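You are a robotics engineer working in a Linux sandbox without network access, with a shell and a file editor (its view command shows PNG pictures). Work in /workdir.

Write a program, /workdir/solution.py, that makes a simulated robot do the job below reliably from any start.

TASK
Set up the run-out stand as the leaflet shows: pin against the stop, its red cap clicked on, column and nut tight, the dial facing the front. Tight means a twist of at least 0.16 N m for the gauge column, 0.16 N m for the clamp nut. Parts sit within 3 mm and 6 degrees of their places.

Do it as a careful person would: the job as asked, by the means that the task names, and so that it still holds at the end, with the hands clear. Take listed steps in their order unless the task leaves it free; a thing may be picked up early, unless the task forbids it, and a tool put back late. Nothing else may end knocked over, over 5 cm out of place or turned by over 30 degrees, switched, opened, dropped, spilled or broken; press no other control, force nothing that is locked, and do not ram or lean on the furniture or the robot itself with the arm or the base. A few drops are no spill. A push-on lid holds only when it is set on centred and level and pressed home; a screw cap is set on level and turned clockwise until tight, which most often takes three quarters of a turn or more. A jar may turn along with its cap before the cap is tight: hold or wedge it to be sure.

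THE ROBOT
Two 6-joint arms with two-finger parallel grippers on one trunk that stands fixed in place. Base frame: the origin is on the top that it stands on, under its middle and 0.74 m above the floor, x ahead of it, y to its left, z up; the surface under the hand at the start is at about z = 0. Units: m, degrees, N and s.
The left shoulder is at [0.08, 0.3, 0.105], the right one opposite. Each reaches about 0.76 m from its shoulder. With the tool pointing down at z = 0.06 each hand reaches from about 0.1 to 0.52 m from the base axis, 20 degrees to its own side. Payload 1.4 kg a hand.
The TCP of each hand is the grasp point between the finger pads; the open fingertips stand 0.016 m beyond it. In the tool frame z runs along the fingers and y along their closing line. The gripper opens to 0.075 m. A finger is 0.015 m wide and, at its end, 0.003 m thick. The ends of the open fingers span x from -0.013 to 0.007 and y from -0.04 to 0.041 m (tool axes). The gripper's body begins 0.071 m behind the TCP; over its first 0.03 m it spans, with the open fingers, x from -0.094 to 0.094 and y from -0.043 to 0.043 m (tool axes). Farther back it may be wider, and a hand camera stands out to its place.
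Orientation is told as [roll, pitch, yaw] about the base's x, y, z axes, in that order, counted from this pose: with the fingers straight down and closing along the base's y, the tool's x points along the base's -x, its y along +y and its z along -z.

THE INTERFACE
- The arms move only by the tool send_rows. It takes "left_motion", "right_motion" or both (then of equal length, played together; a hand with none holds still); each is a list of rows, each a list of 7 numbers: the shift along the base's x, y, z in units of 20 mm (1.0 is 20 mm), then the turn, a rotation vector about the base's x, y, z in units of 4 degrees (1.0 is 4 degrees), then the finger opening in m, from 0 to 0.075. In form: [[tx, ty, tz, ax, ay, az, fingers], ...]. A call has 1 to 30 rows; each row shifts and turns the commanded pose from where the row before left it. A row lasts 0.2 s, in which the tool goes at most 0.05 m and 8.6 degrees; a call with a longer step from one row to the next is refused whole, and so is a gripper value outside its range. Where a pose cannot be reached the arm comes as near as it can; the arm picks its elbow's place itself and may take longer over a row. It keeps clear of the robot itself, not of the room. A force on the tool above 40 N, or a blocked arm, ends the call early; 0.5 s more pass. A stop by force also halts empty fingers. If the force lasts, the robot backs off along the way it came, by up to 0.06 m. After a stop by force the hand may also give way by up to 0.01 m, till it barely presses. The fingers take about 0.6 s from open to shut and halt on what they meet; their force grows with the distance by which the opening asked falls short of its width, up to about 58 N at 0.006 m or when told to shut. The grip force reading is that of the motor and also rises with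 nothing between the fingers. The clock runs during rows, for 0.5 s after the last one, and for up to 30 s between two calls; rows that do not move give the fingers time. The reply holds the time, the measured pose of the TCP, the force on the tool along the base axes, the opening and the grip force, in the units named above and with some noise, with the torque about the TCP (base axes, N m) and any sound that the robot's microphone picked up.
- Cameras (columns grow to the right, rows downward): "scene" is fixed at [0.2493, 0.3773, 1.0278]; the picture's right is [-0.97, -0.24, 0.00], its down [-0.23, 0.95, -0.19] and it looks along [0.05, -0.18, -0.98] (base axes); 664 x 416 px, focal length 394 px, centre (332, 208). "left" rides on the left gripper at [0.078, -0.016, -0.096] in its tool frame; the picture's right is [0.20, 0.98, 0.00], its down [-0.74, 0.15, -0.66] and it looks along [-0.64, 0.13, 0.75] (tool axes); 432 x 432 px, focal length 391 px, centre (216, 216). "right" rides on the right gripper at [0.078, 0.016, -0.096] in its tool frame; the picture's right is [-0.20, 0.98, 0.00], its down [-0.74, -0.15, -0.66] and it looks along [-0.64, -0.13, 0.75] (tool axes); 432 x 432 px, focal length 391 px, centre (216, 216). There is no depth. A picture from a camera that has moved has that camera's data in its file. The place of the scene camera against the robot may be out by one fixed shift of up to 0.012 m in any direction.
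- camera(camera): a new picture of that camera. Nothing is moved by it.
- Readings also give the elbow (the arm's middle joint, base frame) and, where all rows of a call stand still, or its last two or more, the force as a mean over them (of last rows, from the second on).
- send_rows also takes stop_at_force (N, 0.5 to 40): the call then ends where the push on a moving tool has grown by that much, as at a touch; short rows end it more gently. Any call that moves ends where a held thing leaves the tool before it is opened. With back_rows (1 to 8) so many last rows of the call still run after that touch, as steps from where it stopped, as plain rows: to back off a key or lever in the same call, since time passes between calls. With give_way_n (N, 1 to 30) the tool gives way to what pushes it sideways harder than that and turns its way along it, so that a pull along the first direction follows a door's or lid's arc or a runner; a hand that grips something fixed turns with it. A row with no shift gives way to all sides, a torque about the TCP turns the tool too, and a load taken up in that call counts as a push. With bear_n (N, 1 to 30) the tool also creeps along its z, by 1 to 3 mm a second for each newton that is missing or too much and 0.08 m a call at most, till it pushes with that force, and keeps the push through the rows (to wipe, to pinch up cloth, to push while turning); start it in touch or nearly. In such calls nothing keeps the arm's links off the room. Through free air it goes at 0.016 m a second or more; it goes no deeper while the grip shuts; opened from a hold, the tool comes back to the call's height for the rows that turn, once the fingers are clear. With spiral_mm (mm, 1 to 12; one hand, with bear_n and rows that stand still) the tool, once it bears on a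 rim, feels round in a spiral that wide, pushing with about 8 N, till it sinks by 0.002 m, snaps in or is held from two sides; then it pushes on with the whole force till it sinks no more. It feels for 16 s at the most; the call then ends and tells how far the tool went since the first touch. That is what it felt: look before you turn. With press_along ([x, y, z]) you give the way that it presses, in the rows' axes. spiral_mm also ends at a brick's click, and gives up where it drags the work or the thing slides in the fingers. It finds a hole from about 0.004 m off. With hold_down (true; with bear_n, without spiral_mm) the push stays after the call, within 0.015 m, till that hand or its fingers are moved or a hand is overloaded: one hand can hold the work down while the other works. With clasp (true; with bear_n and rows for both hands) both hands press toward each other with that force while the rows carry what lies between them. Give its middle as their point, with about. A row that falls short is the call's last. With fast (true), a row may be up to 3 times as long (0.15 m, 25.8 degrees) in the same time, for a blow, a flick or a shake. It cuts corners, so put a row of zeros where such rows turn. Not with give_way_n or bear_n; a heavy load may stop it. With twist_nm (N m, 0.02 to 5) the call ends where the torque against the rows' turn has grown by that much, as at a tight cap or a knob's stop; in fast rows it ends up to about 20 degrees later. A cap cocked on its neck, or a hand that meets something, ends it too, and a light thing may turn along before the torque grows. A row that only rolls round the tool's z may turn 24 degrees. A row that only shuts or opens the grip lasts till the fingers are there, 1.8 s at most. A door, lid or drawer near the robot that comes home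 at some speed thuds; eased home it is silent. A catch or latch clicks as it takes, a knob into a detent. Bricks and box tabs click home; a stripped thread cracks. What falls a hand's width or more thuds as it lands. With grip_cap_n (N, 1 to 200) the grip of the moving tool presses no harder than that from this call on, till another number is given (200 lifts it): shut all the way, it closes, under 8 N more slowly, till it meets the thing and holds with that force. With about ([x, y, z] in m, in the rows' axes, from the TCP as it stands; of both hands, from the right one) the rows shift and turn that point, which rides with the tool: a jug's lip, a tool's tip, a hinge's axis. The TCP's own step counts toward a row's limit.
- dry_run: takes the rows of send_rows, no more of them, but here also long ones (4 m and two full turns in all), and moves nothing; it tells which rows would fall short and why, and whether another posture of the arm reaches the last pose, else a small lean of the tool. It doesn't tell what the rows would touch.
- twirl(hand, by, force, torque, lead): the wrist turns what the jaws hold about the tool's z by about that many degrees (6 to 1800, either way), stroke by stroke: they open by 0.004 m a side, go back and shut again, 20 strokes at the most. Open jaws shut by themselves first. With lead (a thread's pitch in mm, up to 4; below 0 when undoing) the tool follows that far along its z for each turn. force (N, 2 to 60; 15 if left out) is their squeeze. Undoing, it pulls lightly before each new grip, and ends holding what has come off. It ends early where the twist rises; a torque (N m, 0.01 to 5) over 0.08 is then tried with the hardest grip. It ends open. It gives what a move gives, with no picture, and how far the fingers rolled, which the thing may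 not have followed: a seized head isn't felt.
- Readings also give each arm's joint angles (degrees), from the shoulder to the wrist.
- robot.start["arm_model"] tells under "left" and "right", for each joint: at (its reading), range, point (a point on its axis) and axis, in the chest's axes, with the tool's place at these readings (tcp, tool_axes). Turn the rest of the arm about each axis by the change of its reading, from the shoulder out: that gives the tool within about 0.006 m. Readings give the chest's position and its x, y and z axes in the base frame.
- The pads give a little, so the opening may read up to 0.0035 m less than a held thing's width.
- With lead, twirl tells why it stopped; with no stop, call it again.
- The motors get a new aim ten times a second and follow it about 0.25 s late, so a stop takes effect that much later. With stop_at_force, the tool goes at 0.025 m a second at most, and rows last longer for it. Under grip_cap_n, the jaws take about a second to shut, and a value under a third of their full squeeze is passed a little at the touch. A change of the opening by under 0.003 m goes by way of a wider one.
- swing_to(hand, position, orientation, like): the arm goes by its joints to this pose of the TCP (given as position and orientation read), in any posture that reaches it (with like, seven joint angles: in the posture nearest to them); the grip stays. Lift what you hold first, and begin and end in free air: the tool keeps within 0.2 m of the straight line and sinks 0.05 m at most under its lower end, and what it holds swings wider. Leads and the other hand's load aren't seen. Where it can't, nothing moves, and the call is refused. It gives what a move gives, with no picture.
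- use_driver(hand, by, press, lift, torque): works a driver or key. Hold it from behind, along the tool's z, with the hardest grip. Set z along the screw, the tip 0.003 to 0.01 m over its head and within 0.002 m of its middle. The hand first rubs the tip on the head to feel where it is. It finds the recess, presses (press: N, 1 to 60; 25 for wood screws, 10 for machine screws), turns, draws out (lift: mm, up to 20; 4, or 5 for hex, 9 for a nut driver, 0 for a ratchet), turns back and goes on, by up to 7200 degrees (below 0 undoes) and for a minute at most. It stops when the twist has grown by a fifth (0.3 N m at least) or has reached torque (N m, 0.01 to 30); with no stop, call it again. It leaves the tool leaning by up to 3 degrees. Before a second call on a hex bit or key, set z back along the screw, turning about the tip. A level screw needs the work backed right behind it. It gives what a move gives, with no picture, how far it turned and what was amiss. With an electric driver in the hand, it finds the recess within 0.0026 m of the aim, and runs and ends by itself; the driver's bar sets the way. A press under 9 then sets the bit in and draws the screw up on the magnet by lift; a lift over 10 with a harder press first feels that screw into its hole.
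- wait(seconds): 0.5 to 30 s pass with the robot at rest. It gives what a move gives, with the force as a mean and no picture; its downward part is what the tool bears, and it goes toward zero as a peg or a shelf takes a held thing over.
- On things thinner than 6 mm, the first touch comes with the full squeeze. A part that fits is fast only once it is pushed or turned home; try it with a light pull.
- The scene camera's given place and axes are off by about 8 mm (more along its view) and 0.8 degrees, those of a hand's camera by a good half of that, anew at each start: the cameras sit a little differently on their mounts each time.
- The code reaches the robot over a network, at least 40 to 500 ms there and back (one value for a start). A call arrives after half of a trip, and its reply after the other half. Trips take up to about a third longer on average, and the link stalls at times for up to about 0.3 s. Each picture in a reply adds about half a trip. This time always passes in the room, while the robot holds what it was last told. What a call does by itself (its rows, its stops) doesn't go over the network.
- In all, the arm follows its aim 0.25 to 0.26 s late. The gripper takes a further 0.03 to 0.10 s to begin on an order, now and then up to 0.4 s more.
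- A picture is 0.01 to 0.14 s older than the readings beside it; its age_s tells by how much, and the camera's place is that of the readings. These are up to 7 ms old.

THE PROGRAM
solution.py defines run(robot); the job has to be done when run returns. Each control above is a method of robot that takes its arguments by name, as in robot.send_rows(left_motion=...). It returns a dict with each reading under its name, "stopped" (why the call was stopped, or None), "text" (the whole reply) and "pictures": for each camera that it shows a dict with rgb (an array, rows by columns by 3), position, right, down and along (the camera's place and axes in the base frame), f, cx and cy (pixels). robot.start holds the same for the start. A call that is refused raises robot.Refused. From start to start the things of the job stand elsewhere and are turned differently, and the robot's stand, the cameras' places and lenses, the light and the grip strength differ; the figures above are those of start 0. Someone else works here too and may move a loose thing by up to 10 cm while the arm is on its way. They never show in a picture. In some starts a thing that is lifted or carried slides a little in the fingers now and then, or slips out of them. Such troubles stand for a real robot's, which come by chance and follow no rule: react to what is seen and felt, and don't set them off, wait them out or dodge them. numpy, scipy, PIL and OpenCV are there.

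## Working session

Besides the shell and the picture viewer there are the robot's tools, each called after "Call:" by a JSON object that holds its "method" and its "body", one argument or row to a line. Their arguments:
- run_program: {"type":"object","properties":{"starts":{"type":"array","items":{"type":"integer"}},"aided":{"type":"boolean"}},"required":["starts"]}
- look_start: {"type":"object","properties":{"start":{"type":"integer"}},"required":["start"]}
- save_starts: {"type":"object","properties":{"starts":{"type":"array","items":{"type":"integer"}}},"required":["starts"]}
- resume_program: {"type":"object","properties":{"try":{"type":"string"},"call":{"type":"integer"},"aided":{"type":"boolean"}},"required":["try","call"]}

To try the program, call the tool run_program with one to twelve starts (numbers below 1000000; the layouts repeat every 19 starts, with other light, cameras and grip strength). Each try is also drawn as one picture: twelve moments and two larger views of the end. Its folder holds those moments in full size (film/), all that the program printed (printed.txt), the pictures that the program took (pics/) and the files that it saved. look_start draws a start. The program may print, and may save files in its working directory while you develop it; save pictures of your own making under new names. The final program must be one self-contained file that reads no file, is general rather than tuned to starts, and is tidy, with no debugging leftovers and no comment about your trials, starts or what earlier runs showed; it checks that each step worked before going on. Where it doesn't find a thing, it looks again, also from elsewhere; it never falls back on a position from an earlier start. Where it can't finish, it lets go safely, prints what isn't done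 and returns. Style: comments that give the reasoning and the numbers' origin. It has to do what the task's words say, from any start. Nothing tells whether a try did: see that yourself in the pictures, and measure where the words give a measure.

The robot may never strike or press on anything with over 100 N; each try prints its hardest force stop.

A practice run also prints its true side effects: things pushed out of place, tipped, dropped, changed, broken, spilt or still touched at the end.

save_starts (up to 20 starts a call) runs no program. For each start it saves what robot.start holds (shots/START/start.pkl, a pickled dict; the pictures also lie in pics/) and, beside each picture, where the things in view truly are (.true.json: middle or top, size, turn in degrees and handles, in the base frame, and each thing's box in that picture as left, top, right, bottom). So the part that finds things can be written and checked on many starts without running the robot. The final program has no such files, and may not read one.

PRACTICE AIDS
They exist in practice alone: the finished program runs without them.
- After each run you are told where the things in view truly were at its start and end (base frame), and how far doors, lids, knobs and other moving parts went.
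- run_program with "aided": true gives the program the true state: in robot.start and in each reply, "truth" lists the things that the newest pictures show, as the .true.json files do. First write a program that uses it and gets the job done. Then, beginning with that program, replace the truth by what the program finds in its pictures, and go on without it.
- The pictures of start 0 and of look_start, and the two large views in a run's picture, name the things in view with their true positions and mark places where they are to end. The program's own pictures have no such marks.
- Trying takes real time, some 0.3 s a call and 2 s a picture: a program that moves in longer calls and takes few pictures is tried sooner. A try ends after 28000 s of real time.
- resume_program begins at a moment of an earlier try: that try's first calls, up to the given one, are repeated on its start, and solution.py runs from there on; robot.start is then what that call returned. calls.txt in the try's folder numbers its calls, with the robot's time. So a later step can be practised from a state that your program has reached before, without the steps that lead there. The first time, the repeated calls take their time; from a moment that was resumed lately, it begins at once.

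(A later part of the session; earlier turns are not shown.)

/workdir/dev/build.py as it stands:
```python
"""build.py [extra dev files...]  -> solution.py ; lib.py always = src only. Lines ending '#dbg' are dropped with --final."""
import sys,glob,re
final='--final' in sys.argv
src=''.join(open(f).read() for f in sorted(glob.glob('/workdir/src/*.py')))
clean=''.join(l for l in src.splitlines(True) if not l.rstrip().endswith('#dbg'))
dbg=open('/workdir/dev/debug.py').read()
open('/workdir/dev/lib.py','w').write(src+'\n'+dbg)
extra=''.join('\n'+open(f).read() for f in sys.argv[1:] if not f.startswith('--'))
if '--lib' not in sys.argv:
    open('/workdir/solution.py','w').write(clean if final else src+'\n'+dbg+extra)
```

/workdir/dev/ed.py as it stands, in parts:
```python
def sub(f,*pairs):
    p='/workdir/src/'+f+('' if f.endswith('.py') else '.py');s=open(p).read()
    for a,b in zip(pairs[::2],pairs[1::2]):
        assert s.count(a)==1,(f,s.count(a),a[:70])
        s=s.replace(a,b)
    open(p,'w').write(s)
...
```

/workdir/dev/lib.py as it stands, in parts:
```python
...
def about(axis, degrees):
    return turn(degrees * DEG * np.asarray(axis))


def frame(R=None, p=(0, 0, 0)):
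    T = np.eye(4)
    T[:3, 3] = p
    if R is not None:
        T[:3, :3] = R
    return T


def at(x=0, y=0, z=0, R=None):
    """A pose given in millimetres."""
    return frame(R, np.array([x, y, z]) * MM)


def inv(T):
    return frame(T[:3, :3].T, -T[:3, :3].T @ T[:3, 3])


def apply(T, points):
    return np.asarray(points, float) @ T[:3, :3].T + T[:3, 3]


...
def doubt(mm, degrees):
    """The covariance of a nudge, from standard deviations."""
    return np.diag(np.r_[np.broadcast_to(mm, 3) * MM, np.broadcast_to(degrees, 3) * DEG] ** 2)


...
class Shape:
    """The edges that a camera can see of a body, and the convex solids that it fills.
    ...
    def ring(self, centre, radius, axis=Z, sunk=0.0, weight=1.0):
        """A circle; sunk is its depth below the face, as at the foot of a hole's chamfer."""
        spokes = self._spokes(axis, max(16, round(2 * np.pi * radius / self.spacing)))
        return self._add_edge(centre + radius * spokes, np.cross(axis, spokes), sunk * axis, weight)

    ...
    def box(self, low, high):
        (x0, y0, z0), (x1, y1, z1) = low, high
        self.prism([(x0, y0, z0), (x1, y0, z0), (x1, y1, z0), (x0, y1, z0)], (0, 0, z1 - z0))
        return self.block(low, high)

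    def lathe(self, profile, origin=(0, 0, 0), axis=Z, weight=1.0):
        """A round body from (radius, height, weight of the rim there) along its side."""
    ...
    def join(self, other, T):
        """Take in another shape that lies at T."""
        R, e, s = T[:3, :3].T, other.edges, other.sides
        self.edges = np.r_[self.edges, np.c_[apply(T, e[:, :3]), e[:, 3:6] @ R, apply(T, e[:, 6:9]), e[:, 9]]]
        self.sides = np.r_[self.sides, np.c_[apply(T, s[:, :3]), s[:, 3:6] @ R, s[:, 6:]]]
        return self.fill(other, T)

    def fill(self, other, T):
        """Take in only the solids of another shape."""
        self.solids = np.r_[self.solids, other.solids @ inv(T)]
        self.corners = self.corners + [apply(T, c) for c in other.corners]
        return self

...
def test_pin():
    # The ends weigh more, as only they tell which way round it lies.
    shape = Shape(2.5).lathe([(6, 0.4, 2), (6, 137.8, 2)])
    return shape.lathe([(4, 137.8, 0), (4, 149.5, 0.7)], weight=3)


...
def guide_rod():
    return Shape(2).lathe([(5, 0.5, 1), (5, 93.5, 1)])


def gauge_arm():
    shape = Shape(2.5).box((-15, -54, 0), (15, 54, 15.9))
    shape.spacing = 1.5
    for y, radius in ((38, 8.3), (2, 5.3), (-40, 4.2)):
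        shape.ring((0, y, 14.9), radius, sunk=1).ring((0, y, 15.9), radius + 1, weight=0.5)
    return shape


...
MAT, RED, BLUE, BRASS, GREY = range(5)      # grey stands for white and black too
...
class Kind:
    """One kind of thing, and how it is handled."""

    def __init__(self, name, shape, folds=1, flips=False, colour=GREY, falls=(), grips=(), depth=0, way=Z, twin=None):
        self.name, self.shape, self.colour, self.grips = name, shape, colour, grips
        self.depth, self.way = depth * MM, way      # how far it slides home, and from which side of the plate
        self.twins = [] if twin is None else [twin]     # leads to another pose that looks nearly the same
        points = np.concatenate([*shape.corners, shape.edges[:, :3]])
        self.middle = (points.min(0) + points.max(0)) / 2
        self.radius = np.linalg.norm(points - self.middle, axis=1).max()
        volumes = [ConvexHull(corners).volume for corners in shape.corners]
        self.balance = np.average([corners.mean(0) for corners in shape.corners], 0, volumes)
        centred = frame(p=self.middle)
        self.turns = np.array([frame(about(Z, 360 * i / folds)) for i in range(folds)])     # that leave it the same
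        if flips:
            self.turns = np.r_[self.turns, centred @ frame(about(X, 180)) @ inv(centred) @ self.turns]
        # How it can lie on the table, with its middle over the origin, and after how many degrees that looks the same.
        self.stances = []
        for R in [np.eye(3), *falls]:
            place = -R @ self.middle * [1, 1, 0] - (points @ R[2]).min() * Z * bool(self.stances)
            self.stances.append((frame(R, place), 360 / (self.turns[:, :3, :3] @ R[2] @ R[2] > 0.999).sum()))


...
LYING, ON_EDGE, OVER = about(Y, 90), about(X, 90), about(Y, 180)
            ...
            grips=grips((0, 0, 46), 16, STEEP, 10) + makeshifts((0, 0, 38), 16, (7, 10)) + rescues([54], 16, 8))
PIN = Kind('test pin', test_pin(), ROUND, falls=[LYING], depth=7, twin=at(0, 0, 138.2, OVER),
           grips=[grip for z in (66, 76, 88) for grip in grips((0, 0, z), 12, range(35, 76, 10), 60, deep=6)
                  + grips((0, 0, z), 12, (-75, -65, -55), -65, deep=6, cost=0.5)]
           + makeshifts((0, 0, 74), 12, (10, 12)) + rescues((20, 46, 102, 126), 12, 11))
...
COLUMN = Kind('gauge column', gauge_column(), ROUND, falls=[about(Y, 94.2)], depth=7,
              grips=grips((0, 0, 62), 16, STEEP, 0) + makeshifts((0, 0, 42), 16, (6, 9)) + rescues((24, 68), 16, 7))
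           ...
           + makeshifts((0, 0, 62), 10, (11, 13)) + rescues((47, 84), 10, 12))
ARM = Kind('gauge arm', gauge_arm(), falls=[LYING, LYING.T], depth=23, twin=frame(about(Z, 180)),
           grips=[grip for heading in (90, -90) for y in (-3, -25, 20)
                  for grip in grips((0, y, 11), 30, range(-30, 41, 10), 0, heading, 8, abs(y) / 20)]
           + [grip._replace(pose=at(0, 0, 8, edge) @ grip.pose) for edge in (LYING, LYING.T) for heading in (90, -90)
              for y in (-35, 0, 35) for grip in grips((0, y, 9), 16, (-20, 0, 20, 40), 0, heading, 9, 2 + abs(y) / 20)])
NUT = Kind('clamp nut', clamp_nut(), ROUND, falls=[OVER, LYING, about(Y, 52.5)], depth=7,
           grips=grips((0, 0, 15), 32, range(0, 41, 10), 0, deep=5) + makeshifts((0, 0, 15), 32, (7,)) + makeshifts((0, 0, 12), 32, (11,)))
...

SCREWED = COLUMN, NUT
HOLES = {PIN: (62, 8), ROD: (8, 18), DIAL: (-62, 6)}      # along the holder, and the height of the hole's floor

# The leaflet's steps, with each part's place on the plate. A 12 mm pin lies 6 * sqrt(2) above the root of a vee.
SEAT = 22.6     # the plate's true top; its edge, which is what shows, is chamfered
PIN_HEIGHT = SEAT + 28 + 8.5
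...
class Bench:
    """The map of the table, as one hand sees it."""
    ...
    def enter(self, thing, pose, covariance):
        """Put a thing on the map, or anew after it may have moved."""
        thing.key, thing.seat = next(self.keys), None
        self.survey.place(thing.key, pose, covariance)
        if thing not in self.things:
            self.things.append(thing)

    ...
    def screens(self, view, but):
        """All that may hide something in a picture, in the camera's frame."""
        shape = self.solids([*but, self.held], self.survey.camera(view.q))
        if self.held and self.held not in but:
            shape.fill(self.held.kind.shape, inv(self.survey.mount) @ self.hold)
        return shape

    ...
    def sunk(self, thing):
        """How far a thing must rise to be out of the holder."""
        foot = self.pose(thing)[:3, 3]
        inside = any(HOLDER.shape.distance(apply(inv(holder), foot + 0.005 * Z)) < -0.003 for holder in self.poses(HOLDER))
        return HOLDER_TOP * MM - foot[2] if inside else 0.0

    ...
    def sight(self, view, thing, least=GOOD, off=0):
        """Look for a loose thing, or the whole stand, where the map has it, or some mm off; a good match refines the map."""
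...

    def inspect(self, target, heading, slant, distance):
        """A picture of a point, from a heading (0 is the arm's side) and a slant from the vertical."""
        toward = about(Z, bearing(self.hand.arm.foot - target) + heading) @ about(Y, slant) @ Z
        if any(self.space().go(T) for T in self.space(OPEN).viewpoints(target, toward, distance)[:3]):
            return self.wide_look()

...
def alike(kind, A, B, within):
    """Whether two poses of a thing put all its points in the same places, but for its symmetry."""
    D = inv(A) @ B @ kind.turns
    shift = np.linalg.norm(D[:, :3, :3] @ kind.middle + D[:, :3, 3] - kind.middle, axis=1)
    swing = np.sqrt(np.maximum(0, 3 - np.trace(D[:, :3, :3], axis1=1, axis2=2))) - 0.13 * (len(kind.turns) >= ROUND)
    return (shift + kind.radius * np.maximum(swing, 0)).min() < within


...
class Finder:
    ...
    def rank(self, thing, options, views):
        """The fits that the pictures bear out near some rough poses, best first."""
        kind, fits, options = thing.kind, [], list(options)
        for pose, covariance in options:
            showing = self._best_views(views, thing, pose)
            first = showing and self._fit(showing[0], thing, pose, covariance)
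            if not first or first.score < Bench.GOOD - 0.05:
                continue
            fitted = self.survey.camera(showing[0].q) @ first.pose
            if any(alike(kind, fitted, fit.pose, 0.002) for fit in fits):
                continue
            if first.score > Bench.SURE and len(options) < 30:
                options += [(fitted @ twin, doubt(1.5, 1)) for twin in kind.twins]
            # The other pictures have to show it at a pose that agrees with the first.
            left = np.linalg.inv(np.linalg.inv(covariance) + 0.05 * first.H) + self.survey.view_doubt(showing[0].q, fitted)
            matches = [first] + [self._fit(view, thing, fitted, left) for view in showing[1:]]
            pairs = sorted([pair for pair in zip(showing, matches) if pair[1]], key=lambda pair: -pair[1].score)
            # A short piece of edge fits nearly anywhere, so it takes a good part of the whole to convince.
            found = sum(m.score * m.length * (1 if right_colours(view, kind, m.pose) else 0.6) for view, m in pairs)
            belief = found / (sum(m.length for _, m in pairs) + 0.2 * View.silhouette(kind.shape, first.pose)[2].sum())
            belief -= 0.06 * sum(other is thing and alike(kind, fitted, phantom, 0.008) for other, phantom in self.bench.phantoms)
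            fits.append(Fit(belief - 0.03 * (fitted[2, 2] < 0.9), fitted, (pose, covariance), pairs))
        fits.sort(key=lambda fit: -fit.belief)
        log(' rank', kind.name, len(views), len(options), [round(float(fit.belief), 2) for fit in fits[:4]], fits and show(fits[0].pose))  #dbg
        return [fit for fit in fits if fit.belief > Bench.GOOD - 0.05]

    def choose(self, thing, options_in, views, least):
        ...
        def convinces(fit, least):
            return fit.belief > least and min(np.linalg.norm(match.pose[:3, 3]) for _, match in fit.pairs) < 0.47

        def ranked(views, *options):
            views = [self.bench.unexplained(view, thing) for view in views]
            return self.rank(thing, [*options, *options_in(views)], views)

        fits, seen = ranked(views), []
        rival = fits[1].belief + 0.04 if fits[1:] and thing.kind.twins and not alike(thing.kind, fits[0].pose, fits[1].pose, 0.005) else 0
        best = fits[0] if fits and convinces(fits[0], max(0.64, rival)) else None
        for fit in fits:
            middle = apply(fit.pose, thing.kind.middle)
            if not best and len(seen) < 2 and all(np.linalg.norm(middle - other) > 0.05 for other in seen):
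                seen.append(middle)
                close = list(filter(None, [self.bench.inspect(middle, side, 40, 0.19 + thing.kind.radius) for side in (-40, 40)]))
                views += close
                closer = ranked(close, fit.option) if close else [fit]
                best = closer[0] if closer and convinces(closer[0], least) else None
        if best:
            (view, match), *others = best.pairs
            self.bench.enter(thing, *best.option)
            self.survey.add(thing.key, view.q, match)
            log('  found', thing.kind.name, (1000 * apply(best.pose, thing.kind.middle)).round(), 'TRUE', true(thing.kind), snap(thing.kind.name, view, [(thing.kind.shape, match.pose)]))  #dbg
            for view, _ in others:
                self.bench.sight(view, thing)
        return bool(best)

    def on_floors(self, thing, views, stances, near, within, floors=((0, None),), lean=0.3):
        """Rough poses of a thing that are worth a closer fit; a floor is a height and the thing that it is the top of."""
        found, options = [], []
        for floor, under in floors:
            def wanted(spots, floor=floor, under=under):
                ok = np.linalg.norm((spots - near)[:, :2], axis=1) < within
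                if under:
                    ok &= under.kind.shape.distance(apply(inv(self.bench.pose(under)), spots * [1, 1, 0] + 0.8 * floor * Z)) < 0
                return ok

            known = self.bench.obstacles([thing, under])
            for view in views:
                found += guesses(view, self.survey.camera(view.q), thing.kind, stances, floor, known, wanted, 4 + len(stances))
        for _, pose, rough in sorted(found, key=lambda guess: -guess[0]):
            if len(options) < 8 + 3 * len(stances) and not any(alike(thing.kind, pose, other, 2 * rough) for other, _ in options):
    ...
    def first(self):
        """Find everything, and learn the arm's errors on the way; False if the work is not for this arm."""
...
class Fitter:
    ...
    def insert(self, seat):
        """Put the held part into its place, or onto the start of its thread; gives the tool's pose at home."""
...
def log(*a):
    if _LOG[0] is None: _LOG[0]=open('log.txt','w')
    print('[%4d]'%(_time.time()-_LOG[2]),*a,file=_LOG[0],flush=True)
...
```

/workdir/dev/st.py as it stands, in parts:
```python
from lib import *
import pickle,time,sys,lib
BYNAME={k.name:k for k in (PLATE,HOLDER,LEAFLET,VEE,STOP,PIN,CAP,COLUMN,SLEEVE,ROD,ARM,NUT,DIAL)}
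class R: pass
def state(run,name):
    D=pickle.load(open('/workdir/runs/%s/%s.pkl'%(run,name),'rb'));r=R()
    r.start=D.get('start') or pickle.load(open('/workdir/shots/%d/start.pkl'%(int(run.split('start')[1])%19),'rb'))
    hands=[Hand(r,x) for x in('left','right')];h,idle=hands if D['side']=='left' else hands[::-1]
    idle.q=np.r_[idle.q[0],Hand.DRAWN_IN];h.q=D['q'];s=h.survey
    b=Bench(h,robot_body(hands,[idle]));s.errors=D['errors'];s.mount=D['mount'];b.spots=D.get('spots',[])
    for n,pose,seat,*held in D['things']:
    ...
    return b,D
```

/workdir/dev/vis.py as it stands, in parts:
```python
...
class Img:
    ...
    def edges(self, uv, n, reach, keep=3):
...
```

```bash
cd /workdir && cat dev/ed.py && cat > tmp/e2.py <<'EOF'
import sys; sys.path.insert(0,'/workdir/dev')
from ed import *
sub('b_parts','''    # The ends weigh more, as only they tell which way round it lies.
    shape = Shape(2.5).lathe([(6, 0.4, 2), (6, 137.8, 2)])
    return shape.lathe([(4, 137.8, 0), (4, 149.5, 0.7)], weight=3)
''','''    # The ends weigh more, as only they tell where along its length it lies.
    return Shape(2.5).lathe([(6, 0.4, 2), (6, 137.8, 2)]).join(pin_step(), np.eye(4))


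def pin_step():
    return Shape(1).lathe([(4, 137.8, 0), (4, 149.5, 0.7)])
''',
'''    return Shape(2).lathe([(5, 0.5, 1), (5, 93.5, 1)])
''','''    return Shape(2).lathe([(5, 0.5, 2.5), (5, 93.5, 2.5)])
''',
'''    shape = Shape(2.5).box((-15, -54, 0), (15, 54, 15.9))
    shape.spacing = 1.5
    for y, radius in ((38, 8.3), (2, 5.3), (-40, 4.2)):
        shape.ring((0, y, 14.9), radius, sunk=1).ring((0, y, 15.9), radius + 1, weight=0.5)
    return shape
''','''    return Shape(2.5).box((-15, -54, 0), (15, 54, 15.9)).join(arm_holes(), np.eye(4))


def arm_holes():
    shape = Shape()
    for (y, radius), (face, way) in itertools.product(((38, 8.3), (2, 5.3), (-40, 4.2)), ((15.9, Z), (0, -Z))):
        shape.ring(y * Y + face * Z - way, radius, way, sunk=1).ring(y * Y + face * Z, radius + 1, way, weight=0.5)
    return shape
''',
'''flips=False, colour=GREY, falls=(), grips=(), depth=0, way=Z, twin=None):''','''flips=False, colour=GREY, falls=(), grips=(), depth=0, way=Z):''',
'''        self.twins = [] if twin is None else [twin]     # leads to another pose that looks nearly the same
''','',
'''centred @ frame(about(X, 180)) @ inv(centred)''','''centred @ frame(about(Y, 180)) @ inv(centred)''',
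''' depth=7, twin=at(0, 0, 138.2, OVER),''',''' depth=7,''',
'''ARM = Kind('gauge arm', gauge_arm(), falls=[LYING, LYING.T], depth=23, twin=frame(about(Z, 180)),
           grips=[grip for heading in (90, -90) for y in (-3, -25, 20)
                  for grip in grips((0, y, 11), 30, range(-30, 41, 10), 0, heading, 8, abs(y) / 20)]
           + [grip._replace(pose=at(0, 0, 8, edge) @ grip.pose) for edge in (LYING, LYING.T) for heading in (90, -90)
''','''ARM = Kind('gauge arm', gauge_arm(), 1, True, falls=[LYING], depth=23,
           grips=[grip for heading in (90, -90) for y in (-36, -25, -14, -3, 8, 20, 32)
                  for grip in grips((0, y, 11), 30, range(-30, 41, 10), 0, heading, 8, (y / 20) ** 2)]
           + [grip._replace(pose=at(0, 0, 8, LYING) @ grip.pose) for heading in (90, -90)
''',
'''SCREWED = COLUMN, NUT
''','''SCREWED = COLUMN, NUT
# Two parts look much the same end for end: the edges that tell, and the turn that takes one way into the other.
TELLTALES = {PIN: (pin_step().fill(PIN.shape, np.eye(4)), at(0, 0, 138.2, OVER)),
             ARM: (arm_holes().fill(ARM.shape, np.eye(4)), frame(about(Z, 180)))}
''')
sub('f_bench','''    def inspect(self,''','''    def way_round(self, view, thing, seen):
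        """By how many edge points a picture speaks for a part at a pose, and against it lying end for end."""
        (edges, reverse), screens = TELLTALES[thing.kind], self.screens(view, [thing])
        matches = [view.match(edges, pose, doubt(0.4, 0.1), screens, 1) for pose in (seen, seen @ reverse)]
        return sum(sign * (match.score - self.GOOD) * match.length for sign, match in zip((1, -1), matches) if match)

    def inspect(self,''')
sub('g_finder','''        kind, fits, options = thing.kind, [], list(options)
''','''        kind, fits = thing.kind, []
''','''            if first.score > Bench.SURE and len(options) < 30:
                options += [(fitted @ twin, doubt(1.5, 1)) for twin in kind.twins]
''','',
'''        rival = fits[1].belief + 0.04 if fits[1:] and thing.kind.twins and not alike(thing.kind, fits[0].pose, fits[1].pose, 0.005) else 0
        best = fits[0] if fits and convinces(fits[0], max(0.64, rival)) else None
''','''        best = fits[0] if fits and convinces(fits[0], 0.64) else None
''',
'''                self.bench.sight(view, thing)
        return bool(best)
''','''                self.bench.sight(view, thing)
            if thing.kind in TELLTALES and not self.bench.sunk(thing):
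                self.orient(thing, best.pairs)
        return bool(best)

    def orient(self, thing, pairs):
        """Make sure which way round a part lies, if need be by a close look at each end."""
        bench, pose, reverse = self.bench, self.bench.pose(thing), TELLTALES[thing.kind][1]
        evidence, end = sum(bench.way_round(view, thing, match.pose) for view, match in pairs), TELLTALES[thing.kind][0].edges[-1, :3]
        for heading, turned in itertools.product((0, 60), (pose, pose @ reverse)):
            log('  way round', thing.kind.name, '%.1f' % evidence)  #dbg
            view = abs(evidence) < 15 and bench.inspect(apply(turned, end), heading, 25, 0.17)
            match = view and bench.sight(view, thing, bench.FAINT)
            evidence += bench.way_round(view, thing, match.pose) if match else 0
        if evidence < 0:
            bench.enter(thing, bench.pose(thing) @ reverse, doubt(2, 1))
''')
EOF
python tmp/e2.py && python dev/build.py --lib && cat dev/t21.py; ls runs/02[12]*/lost*; grep -n "twins" src/*.py
```

```text
def sub(f,*pairs):
    p='/workdir/src/'+f+('' if f.endswith('.py') else '.py');s=open(p).read()
    for a,b in zip(pairs[::2],pairs[1::2]):
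        assert s.count(a)==1,(f,s.count(a),a[:70])
        s=s.replace(a,b)
    open(p,'w').write(s)
def cut(f,start,end,new):
    p='/workdir/src/'+f+('' if f.endswith('.py') else '.py');s=open(p).read()
    assert s.count(start)==1,(f,s.count(start),start)
    i=s.index(start);j=s.index(end,i+1) if end else len(s)
    open(p,'w').write(s[:i]+new+s[j:])
"""replay saved searches: t21.py RUN"""
from st import *
import glob
lib.snap=lambda *a:0
for f in sorted(glob.glob('/workdir/runs/%s*/lost_*.pkl'%sys.argv[1]))[int(sys.argv[2])::int(sys.argv[3])]:
    run,name=f.split('/')[-2],f.split('/')[-1][:-4]
    b,D=state(run,name);L=[];lib.log=lambda *a:L.append(a)
    b.survey.errors=D['errors'];kind=BYNAME[D['kind']];th=Thing(kind);fi=Finder(b,np.array([.3,0,0]))
    b.survey.view_doubt=lambda q,p:doubt(0.8,0.25)
    views=[]
    for p,q,g in D['views'][:int(sys.argv[4])]: v=View(p,q,g);v.set_hand(b.survey.mount);views.append(v)
    t0=time.time();views=[b.unexplained(v,th) for v in views];t1=time.time()
    stances,floors=kind.stances[kind in HOLES:],[(0,None),(MM*SEAT,b.plate)]
    op=fi.on_floors(th,views,stances,D['last'][:3,3],0.17,floors);t2=time.time();fits=fi.rank(th,op,views)
    print(run[4:],kind.name,len(views),'%.0f+%.0f+%.0fs'%(t1-t0,t2-t1,time.time()-t2),[(round(float(x.belief),2),*(apply(x.pose,kind.middle)*1e3).round().astype(int).tolist(),round(angle(x.pose[:3,2],Z))) for x in fits[:2]],'T',[(*[round(c*1e3) for c in t[0]],t[2]) for t in D['true'] if t[0][2]!=0.043 or kind is not VEE][-2:],flush=True)
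runs/021_start0/lost_060.pkl
runs/021_start0/lost_093.pkl
runs/021_start0/lost_095.pkl
runs/021_start0/lost_099.pkl
runs/021_start0/lost_148.pkl
runs/021_start0/lost_161.pkl
runs/021_start0/lost_163.pkl
runs/021_start10/lost_051.pkl
runs/021_start10/lost_075.pkl
runs/021_start10/lost_089.pkl
runs/021_start10/lost_103.pkl
runs/021_start10/lost_170.pkl
runs/021_start14/lost_037.pkl
runs/021_start14/lost_048.pkl
runs/021_start14/lost_069.pkl
runs/021_start14/lost_156.pkl
runs/021_start14/lost_174.pkl
runs/021_start14/lost_186.pkl
runs/021_start14/lost_206.pkl
runs/021_start2/lost_048.pkl
runs/021_start2/lost_079.pkl
runs/021_start2/lost_097.pkl
runs/021_start3/lost_063.pkl
runs/021_start6/lost_057.pkl
runs/021_start6/lost_091.pkl
runs/022_start0/lost_050.pkl
runs/022_start0/lost_052.pkl
runs/022_start0/lost_080.pkl
runs/022_start0/lost_084.pkl
runs/022_start0/lost_108.pkl
runs/022_start0/lost_133.pkl
runs/022_start0/lost_135.pkl
runs/022_start0/lost_137.pkl
runs/022_start0/lost_139.pkl
runs/022_start10/lost_063.pkl
runs/022_start2/lost_056.pkl
runs/022_start3/lost_141.pkl
runs/022_start3/lost_164.pkl
runs/022_start3/lost_174.pkl
runs/022_start3/lost_176.pkl
runs/022_start3/lost_178.pkl
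runs/022_start3/lost_180.pkl
runs/022_start6/lost_257.pkl
runs/022_start7/lost_122.pkl
runs/022_start7/lost_244.pkl
src/h_fitter.py:195:        for hold, spread in [(self.first_hold, firm), (self.first_hold, loose)] + [(self.first_hold @ twin, firm) for twin in kind.twins]:
```

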